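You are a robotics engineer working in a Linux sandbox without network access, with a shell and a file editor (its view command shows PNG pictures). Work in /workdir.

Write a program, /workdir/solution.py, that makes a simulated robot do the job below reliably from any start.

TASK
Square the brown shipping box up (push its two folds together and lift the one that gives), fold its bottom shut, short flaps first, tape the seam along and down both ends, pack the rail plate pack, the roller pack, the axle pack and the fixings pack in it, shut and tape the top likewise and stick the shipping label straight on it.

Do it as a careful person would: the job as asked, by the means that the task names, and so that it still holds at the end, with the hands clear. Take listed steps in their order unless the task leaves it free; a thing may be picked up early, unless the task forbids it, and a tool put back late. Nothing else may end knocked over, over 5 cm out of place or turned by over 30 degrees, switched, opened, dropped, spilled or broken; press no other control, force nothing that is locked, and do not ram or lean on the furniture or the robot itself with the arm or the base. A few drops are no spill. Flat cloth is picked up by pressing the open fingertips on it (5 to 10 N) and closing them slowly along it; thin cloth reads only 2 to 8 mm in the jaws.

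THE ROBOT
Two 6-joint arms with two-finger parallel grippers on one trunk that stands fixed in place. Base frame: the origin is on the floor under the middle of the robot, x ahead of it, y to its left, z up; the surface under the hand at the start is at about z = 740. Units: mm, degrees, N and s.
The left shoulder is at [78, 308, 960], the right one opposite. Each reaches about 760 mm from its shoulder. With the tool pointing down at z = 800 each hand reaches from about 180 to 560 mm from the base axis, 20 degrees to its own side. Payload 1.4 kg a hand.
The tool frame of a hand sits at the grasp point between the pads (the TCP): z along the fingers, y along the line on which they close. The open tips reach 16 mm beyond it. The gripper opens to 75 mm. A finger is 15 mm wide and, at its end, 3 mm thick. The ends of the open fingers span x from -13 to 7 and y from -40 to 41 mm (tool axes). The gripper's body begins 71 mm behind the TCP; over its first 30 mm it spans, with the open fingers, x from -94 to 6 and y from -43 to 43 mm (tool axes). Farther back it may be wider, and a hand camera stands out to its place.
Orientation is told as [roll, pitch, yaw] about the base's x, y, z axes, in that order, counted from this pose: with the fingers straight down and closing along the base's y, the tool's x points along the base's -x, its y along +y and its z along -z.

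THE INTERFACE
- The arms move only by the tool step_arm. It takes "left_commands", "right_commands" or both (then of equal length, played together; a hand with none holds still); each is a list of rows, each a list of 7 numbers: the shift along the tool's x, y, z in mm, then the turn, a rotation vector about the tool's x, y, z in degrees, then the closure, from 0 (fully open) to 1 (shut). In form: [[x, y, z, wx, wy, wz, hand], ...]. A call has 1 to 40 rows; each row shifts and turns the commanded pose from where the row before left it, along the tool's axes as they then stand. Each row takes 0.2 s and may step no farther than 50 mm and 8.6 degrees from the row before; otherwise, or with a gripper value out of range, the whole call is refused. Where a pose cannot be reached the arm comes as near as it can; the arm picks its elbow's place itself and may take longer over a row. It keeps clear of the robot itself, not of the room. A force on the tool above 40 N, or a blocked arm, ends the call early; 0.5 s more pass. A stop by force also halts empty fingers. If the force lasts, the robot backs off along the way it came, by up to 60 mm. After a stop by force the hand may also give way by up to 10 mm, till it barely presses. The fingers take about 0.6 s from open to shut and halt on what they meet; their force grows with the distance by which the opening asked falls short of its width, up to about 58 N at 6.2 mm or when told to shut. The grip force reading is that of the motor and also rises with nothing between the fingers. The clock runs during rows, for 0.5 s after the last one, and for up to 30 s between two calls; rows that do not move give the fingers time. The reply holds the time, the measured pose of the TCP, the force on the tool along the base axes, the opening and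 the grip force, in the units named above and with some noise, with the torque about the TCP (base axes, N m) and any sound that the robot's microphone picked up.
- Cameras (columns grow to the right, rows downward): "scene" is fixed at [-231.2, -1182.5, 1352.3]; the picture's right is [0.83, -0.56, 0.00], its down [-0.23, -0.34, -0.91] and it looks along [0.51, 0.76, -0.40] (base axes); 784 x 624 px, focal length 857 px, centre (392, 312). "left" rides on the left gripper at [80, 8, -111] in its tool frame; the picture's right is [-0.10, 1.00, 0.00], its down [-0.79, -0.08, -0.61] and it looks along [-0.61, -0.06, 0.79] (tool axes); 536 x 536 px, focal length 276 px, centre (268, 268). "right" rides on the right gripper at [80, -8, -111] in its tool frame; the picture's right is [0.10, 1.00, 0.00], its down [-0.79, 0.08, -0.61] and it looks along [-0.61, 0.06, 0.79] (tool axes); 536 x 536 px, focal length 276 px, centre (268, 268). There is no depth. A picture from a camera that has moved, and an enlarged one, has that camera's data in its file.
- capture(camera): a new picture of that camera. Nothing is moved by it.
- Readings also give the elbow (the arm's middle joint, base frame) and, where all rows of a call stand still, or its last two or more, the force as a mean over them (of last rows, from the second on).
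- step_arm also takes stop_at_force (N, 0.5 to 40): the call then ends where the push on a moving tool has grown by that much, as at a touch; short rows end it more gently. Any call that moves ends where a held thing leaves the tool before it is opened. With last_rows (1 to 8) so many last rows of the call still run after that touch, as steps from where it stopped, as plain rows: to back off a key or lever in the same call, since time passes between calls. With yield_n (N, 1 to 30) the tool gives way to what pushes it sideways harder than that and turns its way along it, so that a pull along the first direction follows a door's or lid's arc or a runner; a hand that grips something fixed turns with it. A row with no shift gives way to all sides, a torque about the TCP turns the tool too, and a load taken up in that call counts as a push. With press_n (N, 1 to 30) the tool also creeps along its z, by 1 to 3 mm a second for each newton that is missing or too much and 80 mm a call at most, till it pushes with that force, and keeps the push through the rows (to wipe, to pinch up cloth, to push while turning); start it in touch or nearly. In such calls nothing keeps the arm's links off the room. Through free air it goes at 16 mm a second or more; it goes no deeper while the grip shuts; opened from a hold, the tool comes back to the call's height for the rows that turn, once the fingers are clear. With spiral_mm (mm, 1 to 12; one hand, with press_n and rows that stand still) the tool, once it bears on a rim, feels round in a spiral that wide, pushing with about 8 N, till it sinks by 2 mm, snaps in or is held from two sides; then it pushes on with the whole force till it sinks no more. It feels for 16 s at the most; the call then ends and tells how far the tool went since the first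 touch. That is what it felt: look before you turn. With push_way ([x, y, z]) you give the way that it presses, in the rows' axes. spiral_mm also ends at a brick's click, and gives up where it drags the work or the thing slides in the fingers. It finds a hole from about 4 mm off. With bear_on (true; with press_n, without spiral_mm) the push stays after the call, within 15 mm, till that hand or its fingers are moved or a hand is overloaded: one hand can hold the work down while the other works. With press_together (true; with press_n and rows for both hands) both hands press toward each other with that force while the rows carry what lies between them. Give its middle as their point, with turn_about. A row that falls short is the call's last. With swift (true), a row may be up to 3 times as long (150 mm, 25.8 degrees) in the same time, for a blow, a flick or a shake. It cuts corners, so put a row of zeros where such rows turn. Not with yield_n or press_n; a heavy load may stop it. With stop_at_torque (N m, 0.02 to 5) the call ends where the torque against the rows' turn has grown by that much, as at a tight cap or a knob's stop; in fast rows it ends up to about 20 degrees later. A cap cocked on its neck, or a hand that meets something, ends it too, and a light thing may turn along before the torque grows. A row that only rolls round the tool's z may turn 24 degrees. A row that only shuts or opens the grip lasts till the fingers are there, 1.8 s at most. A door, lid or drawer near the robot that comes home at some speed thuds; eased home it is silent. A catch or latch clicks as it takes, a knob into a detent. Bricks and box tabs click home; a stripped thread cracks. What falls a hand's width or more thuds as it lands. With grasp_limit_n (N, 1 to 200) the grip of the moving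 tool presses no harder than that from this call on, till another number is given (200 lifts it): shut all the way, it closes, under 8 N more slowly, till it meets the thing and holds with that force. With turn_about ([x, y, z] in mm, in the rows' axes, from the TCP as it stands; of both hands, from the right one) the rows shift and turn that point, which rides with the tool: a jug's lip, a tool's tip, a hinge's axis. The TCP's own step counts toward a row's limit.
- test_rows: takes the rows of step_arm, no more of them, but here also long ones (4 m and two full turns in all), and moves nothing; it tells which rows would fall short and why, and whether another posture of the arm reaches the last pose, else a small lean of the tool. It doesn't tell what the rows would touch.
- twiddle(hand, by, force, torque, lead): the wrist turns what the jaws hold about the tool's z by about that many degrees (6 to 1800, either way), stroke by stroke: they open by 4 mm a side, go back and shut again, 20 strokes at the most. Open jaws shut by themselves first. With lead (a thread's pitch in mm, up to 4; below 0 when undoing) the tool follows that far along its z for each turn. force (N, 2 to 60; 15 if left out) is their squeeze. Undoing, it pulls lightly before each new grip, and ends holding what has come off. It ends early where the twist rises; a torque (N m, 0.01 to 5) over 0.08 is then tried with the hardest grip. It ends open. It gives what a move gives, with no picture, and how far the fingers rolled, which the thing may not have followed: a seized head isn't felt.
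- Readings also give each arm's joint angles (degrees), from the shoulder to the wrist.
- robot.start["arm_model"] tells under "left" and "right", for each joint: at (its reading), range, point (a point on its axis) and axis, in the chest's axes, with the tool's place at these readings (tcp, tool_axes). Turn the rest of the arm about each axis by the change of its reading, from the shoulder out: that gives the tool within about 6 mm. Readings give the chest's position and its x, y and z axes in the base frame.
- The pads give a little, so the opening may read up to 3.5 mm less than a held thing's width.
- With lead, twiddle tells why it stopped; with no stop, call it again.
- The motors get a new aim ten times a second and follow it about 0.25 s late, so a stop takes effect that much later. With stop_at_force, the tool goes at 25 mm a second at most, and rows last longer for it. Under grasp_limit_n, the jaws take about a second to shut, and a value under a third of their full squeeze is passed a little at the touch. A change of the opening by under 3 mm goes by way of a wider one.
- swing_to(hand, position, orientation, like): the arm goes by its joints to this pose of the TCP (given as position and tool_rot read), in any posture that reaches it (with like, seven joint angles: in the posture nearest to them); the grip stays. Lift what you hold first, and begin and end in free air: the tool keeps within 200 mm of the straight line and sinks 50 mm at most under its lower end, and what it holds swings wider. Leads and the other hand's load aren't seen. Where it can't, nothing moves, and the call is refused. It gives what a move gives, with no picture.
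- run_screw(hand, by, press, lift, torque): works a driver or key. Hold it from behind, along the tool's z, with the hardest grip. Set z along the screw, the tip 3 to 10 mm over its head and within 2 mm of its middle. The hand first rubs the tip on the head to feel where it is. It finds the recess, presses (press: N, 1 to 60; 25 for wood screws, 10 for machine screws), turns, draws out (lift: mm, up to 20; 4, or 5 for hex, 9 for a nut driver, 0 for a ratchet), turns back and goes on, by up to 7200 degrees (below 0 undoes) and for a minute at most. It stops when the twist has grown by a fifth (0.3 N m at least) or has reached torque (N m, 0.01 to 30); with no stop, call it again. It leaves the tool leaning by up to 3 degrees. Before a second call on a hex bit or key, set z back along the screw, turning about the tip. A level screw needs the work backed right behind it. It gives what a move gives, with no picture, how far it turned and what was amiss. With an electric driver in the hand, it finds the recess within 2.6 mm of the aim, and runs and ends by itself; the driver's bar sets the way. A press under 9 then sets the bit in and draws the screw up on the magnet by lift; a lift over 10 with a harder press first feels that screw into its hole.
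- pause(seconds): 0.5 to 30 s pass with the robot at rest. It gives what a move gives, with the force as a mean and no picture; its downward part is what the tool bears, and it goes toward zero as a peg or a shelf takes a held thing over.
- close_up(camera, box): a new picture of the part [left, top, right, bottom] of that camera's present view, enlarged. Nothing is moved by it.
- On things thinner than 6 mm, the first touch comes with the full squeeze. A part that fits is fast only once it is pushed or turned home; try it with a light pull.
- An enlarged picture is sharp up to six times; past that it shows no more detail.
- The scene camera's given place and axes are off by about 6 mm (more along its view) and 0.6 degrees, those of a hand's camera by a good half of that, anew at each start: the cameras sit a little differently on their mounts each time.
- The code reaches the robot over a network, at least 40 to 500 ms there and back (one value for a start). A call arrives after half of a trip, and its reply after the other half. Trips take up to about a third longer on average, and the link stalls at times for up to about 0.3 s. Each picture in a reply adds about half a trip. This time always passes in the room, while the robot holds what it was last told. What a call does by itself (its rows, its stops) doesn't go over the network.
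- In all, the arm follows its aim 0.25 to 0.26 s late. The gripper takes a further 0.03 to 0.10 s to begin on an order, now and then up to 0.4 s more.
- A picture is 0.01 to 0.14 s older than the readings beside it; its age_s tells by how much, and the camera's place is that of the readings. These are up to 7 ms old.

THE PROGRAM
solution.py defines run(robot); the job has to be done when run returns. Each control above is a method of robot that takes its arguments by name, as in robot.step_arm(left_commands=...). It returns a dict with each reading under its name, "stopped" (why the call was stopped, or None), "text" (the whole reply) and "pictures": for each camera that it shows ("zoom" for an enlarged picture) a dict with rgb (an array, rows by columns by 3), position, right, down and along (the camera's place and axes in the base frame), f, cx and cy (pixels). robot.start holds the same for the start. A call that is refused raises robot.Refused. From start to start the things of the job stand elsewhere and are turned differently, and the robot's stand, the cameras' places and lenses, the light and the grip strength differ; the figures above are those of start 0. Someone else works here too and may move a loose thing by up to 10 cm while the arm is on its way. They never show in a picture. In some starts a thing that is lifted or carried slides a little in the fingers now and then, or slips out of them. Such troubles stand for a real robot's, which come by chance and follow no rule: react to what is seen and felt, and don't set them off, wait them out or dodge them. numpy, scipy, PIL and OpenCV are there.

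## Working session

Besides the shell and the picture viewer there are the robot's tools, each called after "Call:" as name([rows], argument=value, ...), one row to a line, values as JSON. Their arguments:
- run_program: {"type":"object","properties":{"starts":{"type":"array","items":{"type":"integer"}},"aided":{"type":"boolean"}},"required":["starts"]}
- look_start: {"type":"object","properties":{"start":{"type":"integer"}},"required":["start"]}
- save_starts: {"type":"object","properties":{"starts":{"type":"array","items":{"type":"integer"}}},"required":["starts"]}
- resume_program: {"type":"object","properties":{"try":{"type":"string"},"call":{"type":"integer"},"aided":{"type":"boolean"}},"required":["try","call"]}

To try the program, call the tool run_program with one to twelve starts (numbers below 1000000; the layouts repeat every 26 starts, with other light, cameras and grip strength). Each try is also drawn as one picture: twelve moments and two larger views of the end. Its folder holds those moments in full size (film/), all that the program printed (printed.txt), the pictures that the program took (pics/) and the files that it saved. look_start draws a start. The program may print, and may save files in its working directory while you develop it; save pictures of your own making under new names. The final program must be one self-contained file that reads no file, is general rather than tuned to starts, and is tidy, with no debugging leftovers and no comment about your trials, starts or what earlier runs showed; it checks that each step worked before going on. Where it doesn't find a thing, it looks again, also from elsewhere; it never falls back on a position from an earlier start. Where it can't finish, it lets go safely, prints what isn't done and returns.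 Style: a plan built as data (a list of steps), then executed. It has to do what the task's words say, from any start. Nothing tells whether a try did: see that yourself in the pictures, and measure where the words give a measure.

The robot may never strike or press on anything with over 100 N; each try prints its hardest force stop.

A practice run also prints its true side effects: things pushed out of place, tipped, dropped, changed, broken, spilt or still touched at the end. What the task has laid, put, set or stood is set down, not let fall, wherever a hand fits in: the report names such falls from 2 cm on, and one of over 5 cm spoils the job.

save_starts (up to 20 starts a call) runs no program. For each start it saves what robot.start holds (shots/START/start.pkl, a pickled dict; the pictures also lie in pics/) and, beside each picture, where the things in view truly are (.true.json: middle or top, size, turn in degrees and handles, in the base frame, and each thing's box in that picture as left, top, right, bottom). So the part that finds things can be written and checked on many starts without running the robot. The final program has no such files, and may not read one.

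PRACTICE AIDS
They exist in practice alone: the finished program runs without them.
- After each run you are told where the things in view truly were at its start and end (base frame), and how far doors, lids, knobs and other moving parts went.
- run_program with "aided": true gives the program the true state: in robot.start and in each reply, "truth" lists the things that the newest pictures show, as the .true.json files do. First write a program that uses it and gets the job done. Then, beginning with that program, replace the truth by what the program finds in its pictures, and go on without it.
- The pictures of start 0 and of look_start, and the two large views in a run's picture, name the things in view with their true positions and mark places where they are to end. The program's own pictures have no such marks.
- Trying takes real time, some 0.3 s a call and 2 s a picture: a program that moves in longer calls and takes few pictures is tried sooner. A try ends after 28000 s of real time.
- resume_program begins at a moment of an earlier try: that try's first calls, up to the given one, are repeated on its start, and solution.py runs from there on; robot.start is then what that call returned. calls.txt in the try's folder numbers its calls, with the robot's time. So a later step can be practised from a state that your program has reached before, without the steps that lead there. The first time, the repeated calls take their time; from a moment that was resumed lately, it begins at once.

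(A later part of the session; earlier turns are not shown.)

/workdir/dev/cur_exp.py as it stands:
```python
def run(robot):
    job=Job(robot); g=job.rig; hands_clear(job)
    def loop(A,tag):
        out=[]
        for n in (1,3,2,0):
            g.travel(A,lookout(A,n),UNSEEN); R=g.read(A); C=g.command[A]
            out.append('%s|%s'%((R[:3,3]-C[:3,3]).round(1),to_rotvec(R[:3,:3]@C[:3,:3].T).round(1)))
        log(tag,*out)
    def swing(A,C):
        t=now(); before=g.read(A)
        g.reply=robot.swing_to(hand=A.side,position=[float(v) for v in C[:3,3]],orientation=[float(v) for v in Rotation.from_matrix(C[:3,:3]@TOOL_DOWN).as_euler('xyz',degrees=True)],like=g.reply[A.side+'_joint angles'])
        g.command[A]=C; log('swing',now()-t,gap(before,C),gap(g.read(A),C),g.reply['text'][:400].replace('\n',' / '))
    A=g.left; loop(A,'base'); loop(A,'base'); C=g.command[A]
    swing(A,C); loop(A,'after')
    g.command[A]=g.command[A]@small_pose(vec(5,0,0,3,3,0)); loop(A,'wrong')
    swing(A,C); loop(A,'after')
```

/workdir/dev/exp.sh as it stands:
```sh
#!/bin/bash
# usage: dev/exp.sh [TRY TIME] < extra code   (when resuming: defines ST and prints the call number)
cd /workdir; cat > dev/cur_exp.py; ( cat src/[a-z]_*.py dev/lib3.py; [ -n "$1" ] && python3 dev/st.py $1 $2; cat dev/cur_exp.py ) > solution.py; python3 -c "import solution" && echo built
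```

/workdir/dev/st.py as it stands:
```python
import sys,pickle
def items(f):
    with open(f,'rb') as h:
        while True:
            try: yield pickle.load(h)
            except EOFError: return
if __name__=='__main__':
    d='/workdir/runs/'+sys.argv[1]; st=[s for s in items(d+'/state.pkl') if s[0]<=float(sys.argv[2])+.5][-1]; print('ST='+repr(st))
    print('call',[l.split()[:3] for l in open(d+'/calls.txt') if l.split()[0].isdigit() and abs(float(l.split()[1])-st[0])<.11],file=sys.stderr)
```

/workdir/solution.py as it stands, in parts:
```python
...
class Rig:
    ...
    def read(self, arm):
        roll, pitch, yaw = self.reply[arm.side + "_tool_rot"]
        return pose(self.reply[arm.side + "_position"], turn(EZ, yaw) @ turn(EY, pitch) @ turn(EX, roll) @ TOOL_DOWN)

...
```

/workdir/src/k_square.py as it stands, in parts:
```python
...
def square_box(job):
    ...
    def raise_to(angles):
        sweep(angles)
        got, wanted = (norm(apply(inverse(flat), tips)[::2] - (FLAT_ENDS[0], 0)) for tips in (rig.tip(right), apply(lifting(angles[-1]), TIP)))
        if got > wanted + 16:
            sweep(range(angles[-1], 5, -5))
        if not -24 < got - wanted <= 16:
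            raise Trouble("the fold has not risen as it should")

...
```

```bash
cd /workdir && sed -i 's/if got > wanted + 16:/if got > wanted + 7:/; s/if not -24 < got - wanted <= 16:/if not -30 < got - wanted <= 7:/' src/k_square.py && ls -la tmp/d2.txt; ps aux | grep dry | head; cat src/c_rig.py; cat dev/dry.py
```

```text
-rw-r--r-- 1 agent agent 0 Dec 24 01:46 tmp/d2.txt
agent    13640  0.0  0.0   7696  3252 ?        S    01:46   0:00 timeout 500 python3 dev/dry.py 17 20 21
agent    13695  0.0  0.0   4320  2636 ?        S    01:46   0:00 grep dry
# ---------------------------------------------------------------- moving

class Trouble(Exception):
    """A step did not go as it should."""


def tip_at(point, axes, at=TIP):
    """The tool pose that has these axes and puts one of the tool's points at a place."""
    return pose(np.asarray(point, float) - axes @ at, axes)


def posture_room(arm, cases, opening, enough=-1e9):
    """The least room over cases of a tool pose, blocks and maybe the other arm's balls; the fingertips may touch."""
    least = 99.0
    for tool, blocks, *others in cases:
        balls, spare = arm.shape(tool, opening)
        room = clearances(balls, blocks)
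        least = min(least, 2 * spare, room[FINGER_COUNT:ARM_COUNT].min(), 2 * room[8:FINGER_COUNT].min() + 18, 4 * room[4:8].min() + 40,
                    *(between(balls, other) - 10 for other in others))
        if least < enough:
            break
    return least


def best_posture(arm, cases, spans, opening=0.0, tries=100):
    """Seeks the numbers whose cases leave an arm ample room; spans holds the least, the usual and the most of each."""
    chance, (low, usual, high) = np.random.default_rng(0), np.array(spans, float).T

    def merit(numbers, enough=-1e9):
        oddness = 4 * norm((numbers - usual) / (high - low))
        return min(30, posture_room(arm, cases(*numbers), opening, enough + oddness)) - oddness

    found = []
    for numbers in [usual] + sorted(chance.uniform(low, high, (tries, len(low))), key=lambda seed: -merit(seed, -40))[:2]:
        best = merit(numbers)
        for spread in np.linspace(0.16, 0.01, tries):
            trial = np.clip(numbers + (high - low) * chance.normal(0, spread, len(low)) * (chance.random(len(low)) < 0.6), low, high)
            gained = merit(trial, best)
            if gained > best:
                numbers, best = trial, gained
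        found.append((numbers, best))
    return max(found, key=lambda pair: pair[1])


def choose(arm, cases, spans, opening=0.0, tries=100):
    numbers, room = best_posture(arm, cases, spans, opening, tries)
    if room < -8:
        raise Trouble("the %s arm has no room for this" % arm.side)
    return numbers


class Rig:
    """Moves the arms. Poses given to it and by it are true ones; it turns them into what the motors read."""

    def __init__(self, robot):
        self.robot, self.reply = robot, robot.pause(seconds=0.5)
        self.left, self.right = self.arms = Arm("left"), Arm("right")
        self.command, self.aim, self.squeeze, self.adrift = {}, {}, {}, set()
        for arm in self.arms:
            arm.opening = self.width(arm)
            self.squeeze[arm] = self.reply[arm.side + "_finger_force"] > 8
            self.take_over(arm)

    def other(self, arm):
        return self.right if arm is self.left else self.left

    def read(self, arm):
        roll, pitch, yaw = self.reply[arm.side + "_tool_rot"]
        return pose(self.reply[arm.side + "_position"], turn(EZ, yaw) @ turn(EY, pitch) @ turn(EX, roll) @ TOOL_DOWN)

    def at(self, arm):
        return arm.against_load(arm.true_pose(self.read(arm)), -FLEX)

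    def tip(self, arm):
        return apply(self.at(arm), TIP)

    def force(self, arm):
        return vec(*self.reply[arm.side + "_wrist_force"])

    def width(self, arm):
        return self.reply[arm.side + "_width"]

    def take_over(self, arm):
        self.aim[arm] = self.at(arm)
        self.command[arm] = arm.against_load(self.read(arm), GIVE)

    def anchor(self, arm):
        """Rows count from the last command, which a stop leaves uncertain; a swing makes it known again."""
        angles = Rotation.from_matrix(self.command[arm][:3, :3] @ TOOL_DOWN).as_euler("xyz", degrees=True)
        self.adrift.discard(arm)
        self.reply = self.robot.swing_to(hand=arm.side, position=self.command[arm][:3, 3].tolist(), orientation=angles.tolist(),
                                         like=self.reply[arm.side + "_joint angles"])

    def wait(self, seconds):
        self.reply = self.robot.pause(seconds=seconds)

    def rows(self, arm, poses):
        """Rows that lead an arm through poses, and the commands before and after each."""
        commands, rows = [self.command[arm]], []
        closure = 1.0 if self.squeeze[arm] else min(1.0, max(0.0, 1 - arm.opening / 75))
        for tool in poses:
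            step = inverse(commands[-1]) @ arm.read_pose(arm.against_load(tool, GIVE + FLEX))
            six = np.append(step[:3, 3], to_rotvec(step[:3, :3]))
            six /= max(1.0, norm(six[:3]) / 49.5, norm(six[3:]) / 8.5)
            rows.append([float(value) for value in six] + [closure])
            commands.append(commands[-1] @ small_pose(six))
        return rows, commands

    def in_steps(self, paths, speed, spin):
        """The paths of the arms, cut into equally many rows."""
        paths = {arm: [self.aim[arm]] + (path if isinstance(path, list) else [path]) for arm, path in paths.items()}
        length = max(len(path) for path in paths.values())
        paths = {arm: path + path[-1:] * (length - len(path)) for arm, path in paths.items()}
        fine = {arm: [] for arm in paths}
        for i in range(1, length):
            gaps = np.max([gap(path[i - 1], path[i]) for path in paths.values()], axis=0)
            count = max(1, math.ceil(max(gaps / (0.2 * speed, 0.2 * spin))))
            for arm, path in paths.items():
                fine[arm] += [blend(path[i - 1], path[i], (k + 1) / count) for k in range(count)]
        return fine

    def move(self, paths, speed=100.0, spin=30.0, rest=0, **options):
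        """Leads arms along straight lines through poses; paths maps each arm to a pose or a list of them."""
        fine = {arm: path + path[-1:] * rest for arm, path in self.in_steps(paths, speed, spin).items()}
        for first in range(0, max(len(path) for path in fine.values()), 40):
            plans = {arm: self.rows(arm, path[first:first + 40]) for arm, path in fine.items()}
            self.reply = self.robot.step_arm(**{arm.side + "_commands": rows for arm, (rows, _) in plans.items()}, **options)
            stop, short = self.reply["stopped"], re.search(r"out of reach.*?row (\d+)", self.reply["text"])
            for arm, (rows, commands) in plans.items():
                done = int(short[1]) if short else len(rows)
                self.command[arm], self.aim[arm] = commands[done], fine[arm][first + done - 1]
            for arm in self.arms if stop else ():
                if "(%s hand): the held thing left" % arm.side in stop:
                    arm.load = Load()
                self.take_over(arm)
            if stop or short:
                self.adrift.update(self.arms)
                raise Trouble(stop or "a pose was out of reach")

    def jaws(self, arm, opening, rest=2):
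        arm.opening, self.squeeze[arm] = opening, False
        self.move({arm: self.aim[arm]}, rest=rest)

    def grip(self, arm, force):
        """Shuts the jaws on something and tells their width."""
        self.squeeze[arm] = True
        self.move({arm: self.aim[arm]}, rest=4, grasp_limit_n=force)
        arm.opening = self.width(arm)
        return arm.opening

    def settle(self, arm, goal):
        """Makes up for what a free hand trails by; returns that correction, to be put before later poses."""
        trim = goal @ inverse(self.at(arm)) @ self.aim[arm] @ inverse(goal)
        if gap(trim @ goal, goal)[0] > 25:
            raise Trouble("a hand is held back by something")
        self.move({arm: trim @ goal}, speed=40, rest=1)
        return trim

    def room(self, arm, tool, blocks, others=None):
        """The least room that an arm has at a pose."""
        balls, spare = arm.shape(tool)
        room = min(4 * spare, clearances(balls, blocks).min())
        return room if others is None else min(room, between(balls, others) - 15)

    def route(self, arm, goal, blocks, margin=18.0):
        """Joint angles along a free way to a goal, or None."""
        others = self.other(arm).shape(self.at(self.other(arm)))[0]
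        ends = [self.aim[arm], goal]
        rooms = [self.room(arm, end, blocks, others) for end in ends]
        if rooms[1] < -5:
            return None

        def roomy(tool):
            room = self.room(arm, tool, blocks, others)
            return room >= margin or any(room >= there - 3 + 0.15 * np.dot(gap(tool, end), (1, 2)) for end, there in zip(ends, rooms))

        def spread(a, b):
            return [a + (b - a) * share for share in np.linspace(0, 1, int(np.max(np.abs(b - a) * (3, 3, 3, 2, 2, 1)) / 7) + 2)[1:]]

        def free(a, b):
            points = spread(a, b)
            return all(roomy(arm.tool(joints)) for joints in points[::-4] + points)

        trees = [[[arm.joints(end)]] for end in ends]
        chance = np.random.default_rng(0)
        for attempt in range(-1, 240):
            side = attempt % 2
            way = trees[side][0]
            if attempt >= 0:
                way = trees[side][0 if attempt < 8 else chance.integers(len(trees[side]))]
                tool = arm.tool(way[-1])
                if attempt < 8:
                    step = arm.joints(shifted(tool, (60 * EZ, 130 * EZ, -70 * tool[:3, 2], 200 * EZ - 60 * EX)[attempt // 2]))
                else:
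                    step = way[-1] + chance.uniform(0, 0.6) * (trees[1 - side][0][0] - way[-1]) + chance.normal(0, 18, 6) - (0, 10, 0, 0, 0, 0)
                if not free(way[-1], step):
                    continue
                way = way + [step]
                trees[side].append(way)
            for rest in sorted(trees[1 - side], key=lambda other: norm(other[-1] - way[-1]))[:3]:
                if free(way[-1], rest[-1]):
                    whole = rest + way[::-1] if side else way + rest[::-1]
                    return whole[:1] + [joints for a, b in zip(whole, whole[1:]) for joints in spread(a, b)]
        return None

    def travel(self, arm, goal, blocks, opening=None):
        """Takes one arm through free air to a pose."""
        if opening is not None:
            arm.opening, self.squeeze[arm] = opening, False
        way = self.route(arm, goal, blocks) or self.route(arm, goal, blocks, margin=6.0)
        if way is None:
            raise Trouble("there is no free way for the %s arm" % arm.side)
        poses, row = [arm.tool(joints) for joints in way], (32, 6.5) if arm.load.weight else (46, 8)
        marks = np.cumsum([0] + [max(np.divide(gap(a, b), row)) + 1e-6 for a, b in zip(poses, poses[1:])])
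        stops = np.append(np.linspace(0, marks[-1], math.ceil(marks[-1]) + 1)[1:-1], (max(0, marks[-1] - 0.3), marks[-1]))
        self.move({arm: [arm.tool(vec(*(np.interp(stop, marks, angles) for angles in np.transpose(way)))) for stop in stops]}, 247, 42.4, rest=1)


# kinematic dry run of the whole plan with perfect sight: python3 dev/dry.py LAYOUT...
exec(open('/workdir/dev/scan.py').read())
import traceback,os
_p=Arm.pressing; NOTES=[]
def pressing(a,tool,*x,**k):
    T=_p(a,tool,*x,**k); v=a.shape(T)[1]
    if v<0: NOTES.append(('press-'+a.side[0],round(v),sys._getframe(1).f_code.co_name))
    return tool
Arm.pressing=pressing; Arm.against_load=lambda a,t,g:t
_b=best_posture
def best_posture(*a,**k):
    Arm.pressing=_p
    try: return _b(*a,**k)
    finally: Arm.pressing=pressing
def choose(arm,*a,**k):
    p,r=best_posture(arm,*a,**k)
    if r<2: NOTES.append(('choose-'+arm.side[0],round(r),sys._getframe(1).f_code.co_name))
    return p
class Mock:
    class Refused(Exception): pass
    def __init__(s):
        s.r=dict(text='',stopped=None,time=0.); s.A={k:Arm(k) for k in SIDES}; s.T={k:s.A[k].read_pose(lookout(s.A[k])) for k in SIDES}; s.job=None
        for k in SIDES: s.r.update({k+'_width':0,k+'_finger_force':0,k+'_wrist_force':[0,0,0]})
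    def step_arm(s,left_commands=None,right_commands=None,**kw):
        g=s.job.rig; f=sys._getframe(2); tag=f.f_code.co_name+':%d'%f.f_lineno*0
        while f.f_code.co_name in('travel','settle','jaws','grip','roll'): f=f.f_back
        tag=f.f_code.co_name
        for i in range(len(left_commands or right_commands)):
            s.r['time']+=.2
            for k,rows in (('left',left_commands),('right',right_commands)):
                if rows: r=rows[i]; s.T[k]=s.T[k]@small_pose(r[:6]); s.r[k+'_width']=75*(1-r[6])
            if i%2: continue
            sh={A.side:A.shape(A.true_pose(s.T[A.side])) for A in g.arms}
            bl=s.job.scene.blocks(*[A.load.name for A in g.arms],'label','box' if tag in('carry_box','square_box','bend','push_long_flap','squeeze') else '')
            for k,v in (('reach-l',sh['left'][1]),('reach-r',sh['right'][1]),('arms',between(sh['left'][0][:ARM_COUNT],sh['right'][0])),*[('hit-'+k[0],clearances(sh[k][0][FINGER_COUNT:ARM_COUNT],bl).min()) for k in SIDES],
                        *[('load-'+k[0],clearances(sh[k][0],s.job.scene.fixtures()).min()) for k in SIDES]):
                if v<0: NOTES.append((k,round(v),tag))
        s.r['time']+=.7
        return s.pause(0)
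    def pause(s,seconds):
        s.r['time']+=seconds
        for k in SIDES:
            s.r[k+'_position']=list(s.T[k][:3,3]); s.r[k+'_tool_rot']=list(Rotation.from_matrix(s.T[k][:3,:3]@TOOL_DOWN).as_euler('xyz',degrees=True))
        return dict(s.r)
see_pack=lambda job,name,*a,**k:job.scene.packs[name]
see_gun=lambda job,*a,**k:job.scene.gun
PLAN=[s for s in PLAN if s[1] not in(centre_in_box,check_label)]
_d=draw_gun_nearer
def draw_gun_nearer(job): _d(job); job.scene.gun=job.scene.gun@pose((-80,50,0),turn(EZ,-22))@pose((80,-50,0))
check_pack_in_hand=check_gun_in_hand=check_label=lambda *a:None
see_box=lambda job,*a,**k:job.scene.box
seek=lambda job,*a,**k:job.scene.feeder
taped=fit_on_table=lambda *a,**k:True
views=lambda *a:[[]]
_fs=fold_short_flaps
def _both(job): spread_long_flaps(job); _fs(job)
PLAN=[(s[0],_both) if s[1] is _fs and "top" in s[0] else s for s in PLAN]
label_in_fingers=lambda job: job.rig.at(job.rig.left)@inverse(job.rig.left.load.grip)@pose(114*EX)
_g=Rig.grip
def grip(g,arm,f):
    _g(g,arm,f); l=sys._getframe(1).f_locals; arm.opening=l.get('width',22 if 'side' not in l else 2)-2; return arm.opening
Rig.grip=grip
_r=Stroke.roll
def roll(s,*st,**k):
    p=_r(s,*st,**k)
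    return p-(10*(p[2]>s.scene.box.top+8 and p[0]>130),0,5*(p[0]<-145))
Stroke.roll=roll
_s=open('/workdir/dev/lib3.py').read(); exec(_s[_s.index('def explain'):_s.index("@hook(Rig,'travel')")]); I=lambda v: ','.join('%d' % round(x) for x in v)
_t=Rig.travel
def travel(g,arm,goal,blocks,*a):
    try: _t(g,arm,goal,blocks,*a)
    except Trouble as t: raise Trouble('no way '+explain(g,arm,goal,blocks))
Rig.travel=travel
def dry_job(n):
    m=Mock(); job=m.job=NS(rig=Rig(m),scene=layout(n).scene,eyes=NS(shoot=lambda *a:0,look=lambda *a:0)); return job
def dry_step(job,text,f,*a):
    NOTES.clear(); t=time.time(); t0=job.rig.reply['time']; err=''
    try: f(job,*a)
    except Trouble as e: err='TROUBLE %s @%s'%(e,[x.name for x in traceback.extract_tb(e.__traceback__)][-3:])
    w={}
    for k,v,tag in NOTES: w[k+'@'+tag]=min(v,w.get(k+'@'+tag,99))
    return w,err,job.rig.reply['time']-t0,time.time()-t
if __name__=='__main__' and 'dry' in sys.argv[0]:
  for n in map(int,sys.argv[1:]):
    job=dry_job(n); T=time.time(); places=[]
    for text,*step in PLAN[1:]:
        w,err,st,ct=dry_step(job,text,*step); b=tuple(int(v) for v in place_of(job.scene.box.frame).round())
        if b not in places[-1:]: places.append(b)
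        if w or err or os.environ.get('V'): print(' ',n,text[:24],w,err,*(['%d+%ds'%(st,ct)] if os.environ.get('V') else []))
        if err: break
    print(n,'sim %d cpu %d'%(job.rig.reply['time'],time.time()-T),*places,flush=True)
```

```bash
cd /workdir && cat src/d_things.py src/h_look.py src/z_plan.py
```

```text
# ---------------------------------------------------------------- the things

CARD, FLAP = 3.5, 85.0
HALF_LENGTH, HALF_WIDTH, HALF_DEPTH = 120.0, 85.0, 50.7  # from the box's middle to its creases
END_WALL = HALF_LENGTH + CARD
# A flap: the way its wall faces, that wall's distance from the middle, half the flap's width, and how much lower it is creased.
FLAPS = {"left": (180, HALF_LENGTH, 82, CARD), "right": (0, HALF_LENGTH, 82, CARD),
         "far": (90, HALF_WIDTH, 117, 0), "near": (-90, HALF_WIDTH, 117, 0)}
SHORT_REST, LONG_REST = 90.0, 53.0  # where creased flaps spring back to
FOLDS = [(0, 0, 0), (SHORT_REST, 0, 0), (SHORT_REST, LONG_REST, 0), (SHORT_REST, LONG_REST, LONG_REST), (SHORT_REST, 90, 90)]
FLAT_ENDS = (-HALF_LENGTH - 2, HALF_LENGTH + 2 * HALF_WIDTH)
PACKS = {"rail plate": vec(155, 43, 28), "roller": vec(82, 44, 30), "axle": vec(74, 40, 22), "fixings": vec(70, 46, 34)}
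LABEL, LABEL_HEIGHT = vec(114, 76), 75.0
GUN_HEIGHT = 29.0
GUN_BALLS = np.array([(0, 0, 15, 13), (0, 0, -15, 13), (-35, 15, 0, 28), (-80, 60, 0, 32), (-104, 85, 0, 32),
                      (-128, 60, 0, 32), (-104, 35, 0, 32), (-230, 36, 0, 18), (-275, 36, 0, 18)], float)


class Box:
    """The box. Its frame lies on the table under its middle, x along it to the right and y away from the robot.

    Turns counts how often it has been rolled away from the robot by a quarter turn. The upper flaps are those on top or,
    while it lies on a wall, those toward the robot; 0 is open and 90 shut. Skew is how far its walls fall short of square.
    """

    def __init__(self, frame, turns=0, upper=None, lower=None, skew=0.0):
        self.frame, self.turns, self.lying, self.skew = frame, turns, turns % 2 == 0, skew
        self.upper, self.lower = dict(upper or dict.fromkeys(FLAPS, 0.0)), dict(lower or dict.fromkeys(FLAPS, 0.0))

    def moved(self, frame, tumbled=False):
        if tumbled and not self.lying:
            return Box(frame, self.turns + 1, self.lower, self.upper, -self.skew)
        return Box(frame, self.turns + tumbled, self.upper, self.lower, self.skew)

    def folded(self, short, far, near):
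        return Box(self.frame, self.turns, dict(left=short, right=short, far=far, near=near), self.lower, self.skew)

    @property
    def height(self):
        return HALF_WIDTH * cos(self.skew) + CARD if self.lying else HALF_DEPTH + (1.5 if self.lower["near"] > 45 else FLAP)

    @property
    def top(self):
        return self.height + HALF_DEPTH + CARD

    @property
    def middle(self):
        return self.frame @ pose(self.height * EZ, turn(EX, 90 * self.lying))

    @property
    def base(self):
        """The frame under the wall on which it lies."""
        return self.frame @ pose(-HALF_WIDTH * sin(self.skew) * EX)

    def flap(self, name, angle, lower=False):
        """The frame of a flap: on its crease, with x out of its outer face and z toward its edge."""
        facing, distance, _, drop = FLAPS[name]
        end = self.middle @ pose(rot=turn(EX, 180 * lower)) @ pose((HALF_DEPTH - drop) * EZ, turn(EZ, facing))
        skewed = turn(EZ, self.skew if lower else -self.skew)
        return end @ (pose(distance * EX, skewed) if drop else pose(distance * skewed @ EX)) @ pose(rot=turn(EY, -angle))

    def blocks(self, **angles):
        blocks = []
        for name, (_, _, half, drop) in FLAPS.items():
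            blocks.append(block(self.flap(name, 0), (0, -half - 3, drop - 2 * HALF_DEPTH), (CARD, half + 3, drop)))
            for frame in (self.flap(name, angles.get(name, self.upper[name])), self.flap(name, self.lower[name], lower=True)):
                blocks.append(block(frame, (0, -half, 0), (CARD, half, FLAP)))
        return blocks

    def hull(self):
        """Balls of no size all over it, in the frame of its middle."""
        local = apply(inverse(self.middle), np.vstack(corners(self.blocks())))
        return speckle(block(np.eye(4), local.min(axis=0), local.max(axis=0)))


def tube(base, angle):
    """The box lying on a wall, with its short walls raised by an angle."""
    return Box(base @ pose(HALF_WIDTH * cos(angle) * EX), skew=90 - max(angle, 2))


class Scene:
    """Where the things were last seen or put; doubts are other states in which the box may have been left.

    A pack's frame is its middle, with x along it; the gun's is its roller, with x toward the nose and y toward the blade;
    the feeder's lies under its label, with x along that; the instruction board's is the middle of its foot.
    """

    def __init__(self):
        self.front_edge = self.left_edge = self.box = self.box_home = self.gun = self.gun_home = self.feeder = self.board = None
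        self.packs, self.doubts = {}, []

    @property
    def table(self):
        """Which part of a map is the table."""
        return (MAP_X > self.front_edge) & (MAP_Y < self.left_edge)

    def fixtures(self):
        return [block(self.feeder, (-34, -60, 0), (86, 60, LABEL_HEIGHT)),
                block(self.board @ pose(rot=turn(EY, 27)), (-3, -215, -60), (170, 215, 305))]

    def blocks(self, *without):
        """What stands in the arms' way."""
        things = {"table": [TABLE_BLOCK], "fixtures": STAND_BLOCKS + self.fixtures(),
                  "label": [block(self.feeder, (*-LABEL / 2, 0), (*LABEL / 2, LABEL_HEIGHT + 1))],
                  **{name: [(frame, PACKS[name] / 2)] for name, frame in self.packs.items()}}
        if self.gun is not None:
            things["gun"] = [block(self.gun, (-160, -12, -GUN_HEIGHT), (12, 114, GUN_HEIGHT)), block(self.gun, (-290, 26, -16), (-160, 46, 16))]
        if self.box is not None:
            things["box"] = self.box.blocks()
        return [each for name, blocks in things.items() if name not in without for each in blocks]


# ---------------------------------------------------------------- looking

# Joint angles. Those of the survey differ enough to show up the errors of all joints; the lookouts are high above everything.
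SURVEY = {"left": [(-30, 42, 52, 76, -39, 103), (-65, 25, 109, 19, 28, 95), (-26, 28, 129, -53, -37, 83),
                   (-49, -20, 148, -15, 14, 22), (-32, 25, 136, -57, -67, -65), (-52, 47, 55, 58, -10, -72), (19, -10, 113, 80, -41, -90)],
          "right": [(-28, 41, 74, 80, 28, -53), (-69, -7, 147, -1, 65, -95), (-33, 26, 113, 53, 58, 98),
                    (43, -16, 97, 79, -29, 102), (56, -6, 147, 9, -51, 89), (51, 30, 97, 71, -46, -94)]}
LOOKOUTS = {"left": [(-8, -3, 81, 77, 0, 0), (-35, -10, 80, 76, 0, 0), (19, -10, 111, 79, -41, -90), (5, 12, 70, 70, -40, 60)],
            "right": [(-25, -3, 81, 77, 0, 0), (15, -10, 80, 76, 0, 0), (45, -15, 107, 73, -30, -101), (-50, 25, 70, 55, 45, -60)]}
# Where things may stand before they have been seen.
UNSEEN = STAND_BLOCKS + [block(np.eye(4), (130, -1500, 0), (1500, 1500, 830)), block(np.eye(4), (615, -1500, 0), (1500, 1500, 1020)),
                         block(np.eye(4), (-500, 560, 0), (1500, 1500, 2000))]


def lookout(arm, number=0):
    return arm.tool(LOOKOUTS[arm.side][number] + arm.errors[:6])


def make_way(job, arm):
    """Takes the other arm out of this one's way."""
    other = job.rig.other(arm)
    if strayed(job.rig.aim[other], lookout(other), 20, 5):
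        job.rig.travel(other, lookout(other), job.scene.blocks())


def views(job, first, roam=True):
    """Some pictures, then ever more new ones: from where the cameras are and, if the hands may roam, from the lookouts."""
    yield first
    yield [job.eyes.shoot(arm) for arm in (None, *job.rig.arms)]
    pictures = []
    for number in range(len(LOOKOUTS["left"]) * roam):
        for arm in job.rig.arms:
            job.rig.travel(arm, lookout(arm, number), UNSEEN if job.scene.feeder is None else job.scene.blocks(arm.load.name))
        pictures += [job.eyes.shoot(arm) for arm in (None, *job.rig.arms)]
        yield pictures


def seek(job, name, first, finder, roam=True):
    for pictures in views(job, first, roam):
        found = finder(pictures)
        if found is not None:
            return found
    raise Trouble("the %s is not to be seen" % name)


def peer(job, arm, point, way):
    """A picture of a point by an arm's camera, from as near to one direction as the arm can come."""
    rig, blocks, chance = job.rig, job.scene.blocks(), np.random.default_rng(0)
    others = rig.other(arm).shape(rig.at(rig.other(arm)))[0]
    for spread in np.linspace(0, 0.6, 900):
        out = unit(unit(way) + chance.normal(0, spread, 3))
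        tool = pose(point + chance.uniform(230, 360) * out, tool_axes(-out, chance.normal(size=3)) @ turn(EX, -22)) @ inverse(MOUNTS[arm.side])
        if rig.room(arm, tool, blocks, others) > 25:
            rig.travel(arm, tool, blocks)
            break
    return job.eyes.shoot(arm)


def close_look(job, blocks):
    return job.eyes.look(np.vstack([speckle(each) for each in blocks])[:, :3])


def see_pack(job, name, pictures=None, roam=True):
    scene = job.scene
    last = scene.packs.get(name, np.eye(4))
    found = seek(job, name + " pack", pictures or close_look(job, [(last, PACKS[name] / 2)]),
                 lambda pictures: find_pack(pictures, name, scene.blocks(name, "table", "label"), last, scene.table), roam)
    scene.packs[name] = pose(found[:3, 3], turn(EZ, 180 * (found[:3, 0] @ last[:3, 0] < 0)) @ found[:3, :3])
    return scene.packs[name]


def see_gun(job, pictures=None, roam=True):
    scene = job.scene
    scene.gun = seek(job, "tape gun", pictures or job.eyes.look(apply(scene.gun, np.vstack(GUN_RED))),
                     lambda pictures: find_gun(pictures, scene.blocks("gun", "table"), scene.gun, scene.table), roam)
    return scene.gun


def see_box(job, pictures=None, roam=True):
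    scene = job.scene
    scene.box = seek(job, "box", pictures or close_look(job, scene.box.blocks()),
                     lambda pictures: find_box(pictures, (scene.box, *scene.doubts), scene.blocks("box", "table")), roam)
    scene.doubts = []
    return scene.box


def expect_box(job):
    """Makes sure that the box still is as it was."""
    last, box = job.scene.box, see_box(job, roam=False)
    if strayed(last.frame, box.frame, 20, 7):
        raise Trouble("the box is no longer where it was")
    return box


def survey(job):
    """Looks at the table from many sides, which tells the errors of the arms and cameras and where everything is."""
    rig, eyes, scene = job.rig, job.eyes, job.scene
    for arm in rig.arms:
        rig.travel(arm, lookout(arm), UNSEEN, 0)
    pictures = [eyes.shoot()]
    for arm in rig.arms:
        for joints in SURVEY[arm.side] + LOOKOUTS[arm.side][:1]:
            rig.travel(arm, arm.tool(vec(*joints)), UNSEEN)
            pictures.append(eyes.shoot(arm))
    pictures.append(eyes.shoot())
    flat = calibrate(eyes, pictures)
    if flat is None:
        raise Trouble("the flat box is not to be seen")
    table = top_view(pictures, bare_table, 0)
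    scene.box, scene.board, (scene.front_edge, scene.left_edge) = tube(flat, 0), find_board(table, flat), find_table_edges(table)
    scene.feeder = seek(job, "label", pictures[1:-1], lambda pictures: find_feeder(pictures, None, scene.table))
    see_gun(job, pictures[1:-1])
    for name in PACKS:
        see_pack(job, name, pictures[1:-1])
    calibrate(eyes, pictures, scene.blocks("box", "table"))  # now it is known what hides parts of the box
    scene.gun_home = scene.gun


# ---------------------------------------------------------------- the plan

def put_gun_back(job):
    """Slides the gun to where it lay, or as near to that as the hand reaches."""
    scene = job.scene
    inward, middle = unit(level(ARM_BASE["right"] - scene.gun_home[:3, 3])), pose((-130, 48, 0))
    changes = sorted(itertools.product((0, 10, 20, 30), range(-20, 21, 5)), key=lambda change: norm(vec(*change) * (1, 2)))
    places = (shifted(scene.gun_home, shift * inward) @ middle @ pose(rot=turn(EZ, angle)) @ inverse(middle) for shift, angle in changes)
    goal = next((place for place in places if sliding_grip(job, scene.gun, place)[1] > 2), scene.gun_home)
    if strayed(scene.gun, goal, 20, 8):
        slide_gun(job, goal)
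    if strayed(scene.gun @ middle, scene.gun_home @ middle, 45, 26):
        raise Trouble("the tape gun is not back in its place")


def hands_clear(job):
    for arm in job.rig.arms:
        job.rig.travel(arm, lookout(arm), UNSEEN if job.scene.feeder is None else job.scene.blocks())
        if arm in job.rig.adrift:
            job.rig.anchor(arm)


def let_go(job):
    """Stops pressing, sets down what the hands hold and takes them clear."""
    rig, scene = job.rig, job.scene
    rig.move({arm: rig.at(arm) for arm in rig.arms}, rest=2)
    for arm in rig.arms:
        if arm.load.weight and rig.width(arm) < 12:
            arm.load = Load()
        if arm.load.name == "gun":
            lay_gun_down(job)
        elif arm.load.name in scene.packs:
            rig.travel(arm, above(scene.packs[arm.load.name] @ arm.load.grip), scene.blocks(arm.load.name))
            release_pack(job, arm, scene.packs[arm.load.name])
        elif rig.squeeze[arm]:
            arm.load = Load()
            rig.jaws(arm, min(75, rig.width(arm) + 25))
    hands_clear(job)


def look_again(job):
    scene = job.scene
    if scene.gun_home is not None:
        pictures = [job.eyes.shoot(arm) for arm in (None, *job.rig.arms)]
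        scene.doubts += [scene.box.folded(*fold) for fold in FOLDS if not scene.box.lying]
        see_box(job, pictures)
        job.manages(see_gun, pictures)
        for name in list(scene.packs):
            seen = job.manages(see_pack, name, pictures)
            if scene.box.turns == 3 and (not seen or np.all(np.abs(inverse(scene.box.frame) @ scene.packs[name])[:2, 3] < (HALF_LENGTH, HALF_WIDTH))):
                del scene.packs[name]  # it is looked for in the box later
        if not scene.box.lying and strayed(scene.box_home, scene.box.frame, 45, 10):
            job.manages(carry_box, scene.box_home)


def closing(end):
    return [("fold the %s's short flaps" % end, fold_short_flaps), ("turn the box for shutting its %s" % end, set_box_askew),
            ("fold the %s's long flaps" % end, fold_long_flaps), ("tape the %s" % end, tape_seam)]


def packing(name):
    return [("put the %s pack in" % name, put_in_box, name), ("see that the %s pack lies right" % name, centre_in_box, name)]


PLAN = [("find the things", survey),
        ("move the packs out of the way", clear_work_place),
        ("square the box up", square_box),
        ("stand the box bottom up", turn_box, 1),
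        *closing("bottom"),
        ("turn the box over", turn_box, 3),
        *[step for name in STACKS for step in packing(name)],
        *closing("top"),
        ("stick the label on", stick_label),
        ("see that the label is straight", check_label),
        ("put the tape gun back", put_gun_back),
        ("take the hands clear", hands_clear)]
ATTEMPTS = 6


class Job:
    def __init__(self, robot):
        self.rig, self.scene = Rig(robot), Scene()
        self.eyes = Eyes(self.rig)

    def manages(self, action, *arguments):
        try:
            action(self, *arguments)
        except (Trouble, self.rig.robot.Refused) as trouble:
            print("Trouble:", trouble)
            return False
        return True

    def gets_through(self, action, *arguments):
        """Tries a step several times, letting go and looking again in between."""
        for _ in range(ATTEMPTS):
            if self.manages(action, *arguments):
                return True
            if not all(any(self.manages(remedy) for _ in range(3)) for remedy in (let_go, look_again)):
                break
        return False


def run(robot):
    job = Job(robot)
    for number, (_, *step) in enumerate(PLAN):
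        if not job.gets_through(*step):
            print("Not done:", "; ".join(text for text, *_ in PLAN[number:]))
            return
    print("The box is packed, taped and labelled.")
```

```bash
cd /workdir && sleep 240; cat tmp/d2.txt
```

```text
  17 tape the bottom {'arms@roll_tape_on': -1} 
17 sim 814 cpu 45 (507, -209, -83) (497, -128, -83) (449, -20, -92) (449, -150, -57) (419, 0, -92) (449, -150, -57)
  20 square the box up {'press-r@lifting': -13} 
20 sim 843 cpu 51 (507, -281, -90) (507, -319, -90) (397, -20, -92) (397, -150, -57) (397, 0, -92) (397, -150, -57)
  21 square the box up {'press-r@lifting': -11} 
21 sim 810 cpu 45 (521, -201, -63) (484, -128, -63) (397, -20, -92) (397, -150, -57) (397, 0, -92) (397, -150, -57)
```

```bash
cd /workdir && cp -r src src_v7 && echo | dev/exp.sh && python3 -c "import ast;ast.parse(open('solution.py').read())" && tail -5 solution.py
```

```text
built
    try: old(g,arm,goal,blocks,*a)
    except Trouble as t:
        if 'free way' in str(t): log('!! why',explain(g,arm,goal,blocks))
        raise
```

Call:
run_program(starts=[90,93,69,70,72,73,75,54,55,56,57,58], aided=true)

```text
start 90: the program ran to its end; ended at 497 s after 219 calls; force stops 0; side effects: none; picture: runs/063_start90/film.png
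truly, at the start (base frame, mm): rail plate pack middle [352.0, 151.0, 754.0], turned -126.0 degrees; brown shipping box inside top [408.0, -290.0, 828.0], turned -84.0 degrees; roller pack middle [374.0, -76.0, 755.0], turned -114.0 degrees; axle pack middle [467.0, 166.0, 751.0], turned 61.0 degrees; fixings pack middle [565.0, 219.0, 757.0], turned 138.0 degrees; shipping label middle [509.0, 27.0, 815.0], turned -92.0 degrees; brown shipping box left bottom flap middle [359.0, -260.0, 749.0], turned to 0.0 degrees (shut 90.0, open 0.0); brown shipping box front bottom flap middle [359.0, -295.0, 742.0], turned to 0.0 degrees (shut 90.0, open 0.0); brown shipping box left wall middle [449.0, -251.0, 749.0], turned to 2.0 degrees (shut 90.0, open 0.0); brown shipping box left top flap middle [538.0, -242.0, 749.0], turned to 0.0 degrees (shut 90.0, open 0.0); brown shipping box back bottom flap middle [376.0, -464.0, 752.0], turned to 0.0 degrees (shut 90.0, open 0.0); brown shipping box front top flap middle [546.0, -276.0, 742.0], turned to 0.0 degrees (shut 90.0, open 0.0); brown shipping box back wall middle [470.0, -455.0, 752.0], turned to 178.0 degrees (shut 90.0, open 0.0); brown shipping box right bottom flap middle [384.0, -499.0, 745.0], turned to -0.0 degrees (shut 90.0, open 0.0); brown shipping box right wall middle [473.0, -490.0, 745.0], turned to 2.0 degrees (shut 90.0, open 0.0); brown shipping box back top flap middle [563.0, -445.0, 752.0], turned to 0.0 degrees (shut 90.0, open 0.0)
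truly, at the end (base frame, mm): brown shipping box middle [360.0, -164.0, 742.0], turned -93.0 degrees; rail plate pack middle [393.0, 336.0, 754.0], turned -174.0 degrees; roller pack middle [378.0, 252.0, 755.0], turned -9.0 degrees; axle pack middle [519.0, 350.0, 751.0], turned 6.0 degrees; fixings pack middle [565.0, 219.0, 757.0], turned 138.0 degrees; shipping label middle [509.0, 27.0, 815.0], turned -92.0 degrees; brown shipping box right wall middle [353.0, -285.0, 829.0], turned to 90.4 degrees (shut 90.0, open 0.0); brown shipping box right bottom flap middle [264.0, -280.0, 829.0], turned to 0.1 degrees (shut 90.0, open 0.0); brown shipping box back wall middle [360.0, -162.0, 915.0], turned to 89.6 degrees (shut 90.0, open 0.0); brown shipping box right top flap middle [443.0, -289.0, 829.0], turned to 0.1 degrees (shut 90.0, open 0.0); brown shipping box back bottom flap middle [266.0, -157.0, 915.0], turned to 0.2 degrees (shut 90.0, open 0.0); brown shipping box back top flap middle [454.0, -167.0, 915.0], turned to 0.2 degrees (shut 90.0, open 0.0); brown shipping box left wall middle [367.0, -41.0, 829.0], turned to 90.4 degrees (shut 90.0, open 0.0); brown shipping box left bottom flap middle [277.0, -36.0, 829.0], turned to 0.1 degrees (shut 90.0, open 0.0); brown shipping box left top flap middle [457.0, -46.0, 829.0], turned to 0.2 degrees (shut 90.0, open 0.0); label feeder middle [535.0, 26.0, 777.0], turned -92.0 degrees
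truly, parts that move: brown shipping box left bottom flap turns from 90 (shut) to 0 (open) degrees: 0 at the start, 0 to 0.1 on the way, 0.1 at the end; brown shipping box front bottom flap turns from 90 (shut) to 0 (open) degrees: 0 at the start, 0 to 0.8 on the way, 0.7 at the end; brown shipping box left wall turns from 90 (shut) to 0 (open) degrees: 2 at the start, 2 to 133.3 on the way, 90.4 at the end; brown shipping box left top flap turns from 90 (shut) to 0 (open) degrees: 0 at the start, 0 to 0.2 on the way, 0.2 at the end; brown shipping box back bottom flap turns from 90 (shut) to 0 (open) degrees: 0 at the start, 0 to 0.2 on the way, 0.2 at the end; brown shipping box front top flap turns from 90 (shut) to 0 (open) degrees: 0 at the start, 0 to 0.4 on the way, 0.4 at the end; brown shipping box back wall turns from 90 (shut) to 0 (open) degrees: 178 at the start, 46.7 to 178 on the way, 89.6 at the end; brown shipping box right bottom flap turns from 90 (shut) to 0 (open) degrees: -0 at the start, -0 to 0.1 on the way, 0.1 at the end

start 93: the program ran to its end; ended at 1509 s after 645 calls; force stops 0; side effects: none; picture: runs/063_start93/film.png
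truly, at the start (base frame, mm): rail plate pack middle [569.0, 78.0, 754.0], turned 4.0 degrees; brown shipping box inside top [478.0, -85.0, 828.0], turned -96.0 degrees; roller pack middle [471.0, 159.0, 755.0], turned -2.0 degrees; axle pack middle [487.0, 263.0, 751.0], turned 147.0 degrees; fixings pack middle [581.0, 176.0, 757.0], turned 175.0 degrees; shipping label middle [743.0, 169.0, 815.0], turned -89.0 degrees; brown shipping box front bottom flap middle [429.0, -79.0, 742.0], turned to 0.0 degrees (shut 90.0, open 0.0); brown shipping box left bottom flap middle [437.0, -45.0, 749.0], turned to 0.0 degrees (shut 90.0, open 0.0); brown shipping box back bottom flap middle [410.0, -248.0, 752.0], turned to 0.0 degrees (shut 90.0, open 0.0); brown shipping box right bottom flap middle [410.0, -283.0, 745.0], turned to -0.0 degrees (shut 90.0, open 0.0); brown shipping box left wall middle [526.0, -55.0, 749.0], turned to 2.0 degrees (shut 90.0, open 0.0); brown shipping box back wall middle [503.0, -258.0, 752.0], turned to 178.0 degrees (shut 90.0, open 0.0); brown shipping box right wall middle [499.0, -294.0, 745.0], turned to 2.0 degrees (shut 90.0, open 0.0); brown shipping box left top flap middle [616.0, -65.0, 749.0], turned to 0.0 degrees (shut 90.0, open 0.0); brown shipping box front top flap middle [615.0, -100.0, 742.0], turned to 0.0 degrees (shut 90.0, open 0.0); brown shipping box back top flap middle [597.0, -269.0, 752.0], turned to 0.0 degrees (shut 90.0, open 0.0)
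truly, at the end (base frame, mm): brown shipping box middle [524.0, -105.0, 792.0], turned -62.0 degrees; rail plate pack middle [485.0, -158.0, 761.0], turned -64.0 degrees; axle pack middle [419.0, -157.0, 788.0], turned 115.0 degrees; fixings pack middle [473.0, -134.0, 792.0], turned 117.0 degrees; shipping label middle [743.0, 169.0, 815.0], turned -89.0 degrees; brown shipping box back top flap middle [382.0, -186.0, 885.0], turned to 14.0 degrees (shut 90.0, open 0.0); brown shipping box right top flap middle [483.0, -219.0, 841.0], turned to 88.0 degrees (shut 90.0, open 0.0); brown shipping box back wall middle [373.0, -191.0, 792.0], turned to 92.2 degrees (shut 90.0, open 0.0); brown shipping box right wall middle [505.0, -256.0, 792.0], turned to 87.8 degrees (shut 90.0, open 0.0); brown shipping box front top flap middle [493.0, -121.0, 869.0], turned to 53.4 degrees (shut 90.0, open 0.0); brown shipping box left wall middle [392.0, -40.0, 792.0], turned to 87.8 degrees (shut 90.0, open 0.0); brown shipping box left top flap middle [413.0, -78.0, 837.0], turned to 92.3 degrees (shut 90.0, open 0.0); brown shipping box right bottom flap middle [483.0, -219.0, 745.0], turned to 89.7 degrees (shut 90.0, open 0.0)
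truly, parts that move: brown shipping box front bottom flap turns from 90 (shut) to 0 (open) degrees: 0 at the start, 0 to 90.4 on the way, 90 at the end; brown shipping box left bottom flap turns from 90 (shut) to 0 (open) degrees: 0 at the start, 0 to 154.2 on the way, 89.7 at the end; brown shipping box back bottom flap turns from 90 (shut) to 0 (open) degrees: 0 at the start, 0 to 90.3 on the way, 90 at the end; brown shipping box right bottom flap turns from 90 (shut) to 0 (open) degrees: -0 at the start, -0 to 151.9 on the way, 89.7 at the end; brown shipping box left wall turns from 90 (shut) to 0 (open) degrees: 2 at the start, 2 to 135 on the way, 87.8 at the end; brown shipping box back wall turns from 90 (shut) to 0 (open) degrees: 178 at the start, 45 to 178 on the way, 92.2 at the end; brown shipping box right wall turns from 90 (shut) to 0 (open) degrees: 2 at the start, 2 to 135 on the way, 87.8 at the end; brown shipping box left top flap turns from 90 (shut) to 0 (open) degrees: 0 at the start, 0 to 151.6 on the way, 92.3 at the end

start 69: the program ran to its end; ended at 1147 s after 545 calls; force stops 0; side effects: none; picture: runs/063_start69/film.png
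truly, at the start (base frame, mm): brown shipping box middle [499.0, -127.0, 742.0], turned -83.0 degrees; rail plate pack middle [566.0, 79.0, 754.0], turned -166.0 degrees; brown shipping box inside top [454.0, -133.0, 828.0], turned -83.0 degrees; roller pack middle [503.0, 189.0, 755.0], turned -130.0 degrees; axle pack middle [515.0, 297.0, 751.0], turned -52.0 degrees; fixings pack middle [619.0, 277.0, 757.0], turned 107.0 degrees; shipping label middle [726.0, 42.0, 815.0], turned -83.0 degrees; brown shipping box left bottom flap middle [405.0, -103.0, 749.0], turned to 0.0 degrees (shut 90.0, open 0.0); brown shipping box front bottom flap middle [405.0, -138.0, 742.0], turned to 0.0 degrees (shut 90.0, open 0.0); brown shipping box left wall middle [494.0, -93.0, 749.0], turned to 2.0 degrees (shut 90.0, open 0.0); brown shipping box back bottom flap middle [425.0, -307.0, 752.0], turned to 0.0 degrees (shut 90.0, open 0.0); brown shipping box right bottom flap middle [433.0, -342.0, 745.0], turned to -0.0 degrees (shut 90.0, open 0.0); brown shipping box left top flap middle [584.0, -82.0, 749.0], turned to 0.0 degrees (shut 90.0, open 0.0); brown shipping box back wall middle [518.0, -296.0, 752.0], turned to 178.0 degrees (shut 90.0, open 0.0); brown shipping box front top flap middle [592.0, -116.0, 742.0], turned to 0.0 degrees (shut 90.0, open 0.0); brown shipping box right wall middle [523.0, -331.0, 745.0], turned to 2.0 degrees (shut 90.0, open 0.0)
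truly, at the end (base frame, mm): brown shipping box middle [520.0, -99.0, 792.0], turned -60.0 degrees; shipping label middle [399.0, -164.0, 845.0], turned -150.0 degrees; brown shipping box right top flap middle [485.0, -214.0, 839.0], turned to 89.9 degrees (shut 90.0, open 0.0); brown shipping box back top flap middle [411.0, -170.0, 843.0], turned to 90.0 degrees (shut 90.0, open 0.0); brown shipping box back wall middle [373.0, -192.0, 792.0], turned to 92.2 degrees (shut 90.0, open 0.0); brown shipping box right wall middle [508.0, -251.0, 792.0], turned to 87.8 degrees (shut 90.0, open 0.0); brown shipping box left wall middle [386.0, -40.0, 792.0], turned to 87.8 degrees (shut 90.0, open 0.0); brown shipping box left top flap middle [409.0, -77.0, 836.0], turned to 93.9 degrees (shut 90.0, open 0.0); brown shipping box front top flap middle [483.0, -121.0, 843.0], turned to 90.2 degrees (shut 90.0, open 0.0)
truly, parts that move: brown shipping box left bottom flap turns from 90 (shut) to 0 (open) degrees: 0 at the start, 0 to 152.8 on the way, 89.7 at the end; brown shipping box front bottom flap turns from 90 (shut) to 0 (open) degrees: 0 at the start, -1.5 to 90.4 on the way, 90 at the end; brown shipping box left wall turns from 90 (shut) to 0 (open) degrees: 2 at the start, 2 to 135 on the way, 87.8 at the end; brown shipping box back bottom flap turns from 90 (shut) to 0 (open) degrees: 0 at the start, -1.5 to 90.3 on the way, 90 at the end; brown shipping box right bottom flap turns from 90 (shut) to 0 (open) degrees: -0 at the start, -0 to 152.6 on the way, 89.7 at the end; brown shipping box left top flap turns from 90 (shut) to 0 (open) degrees: 0 at the start, 0 to 154.3 on the way, 93.9 at the end; brown shipping box back wall turns from 90 (shut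) to 0 (open) degrees: 178 at the start, 45 to 178 on the way, 92.2 at the end; brown shipping box front top flap turns from 90 (shut) to 0 (open) degrees: 0 at the start, -1.5 to 90.4 on the way, 90.2 at the end

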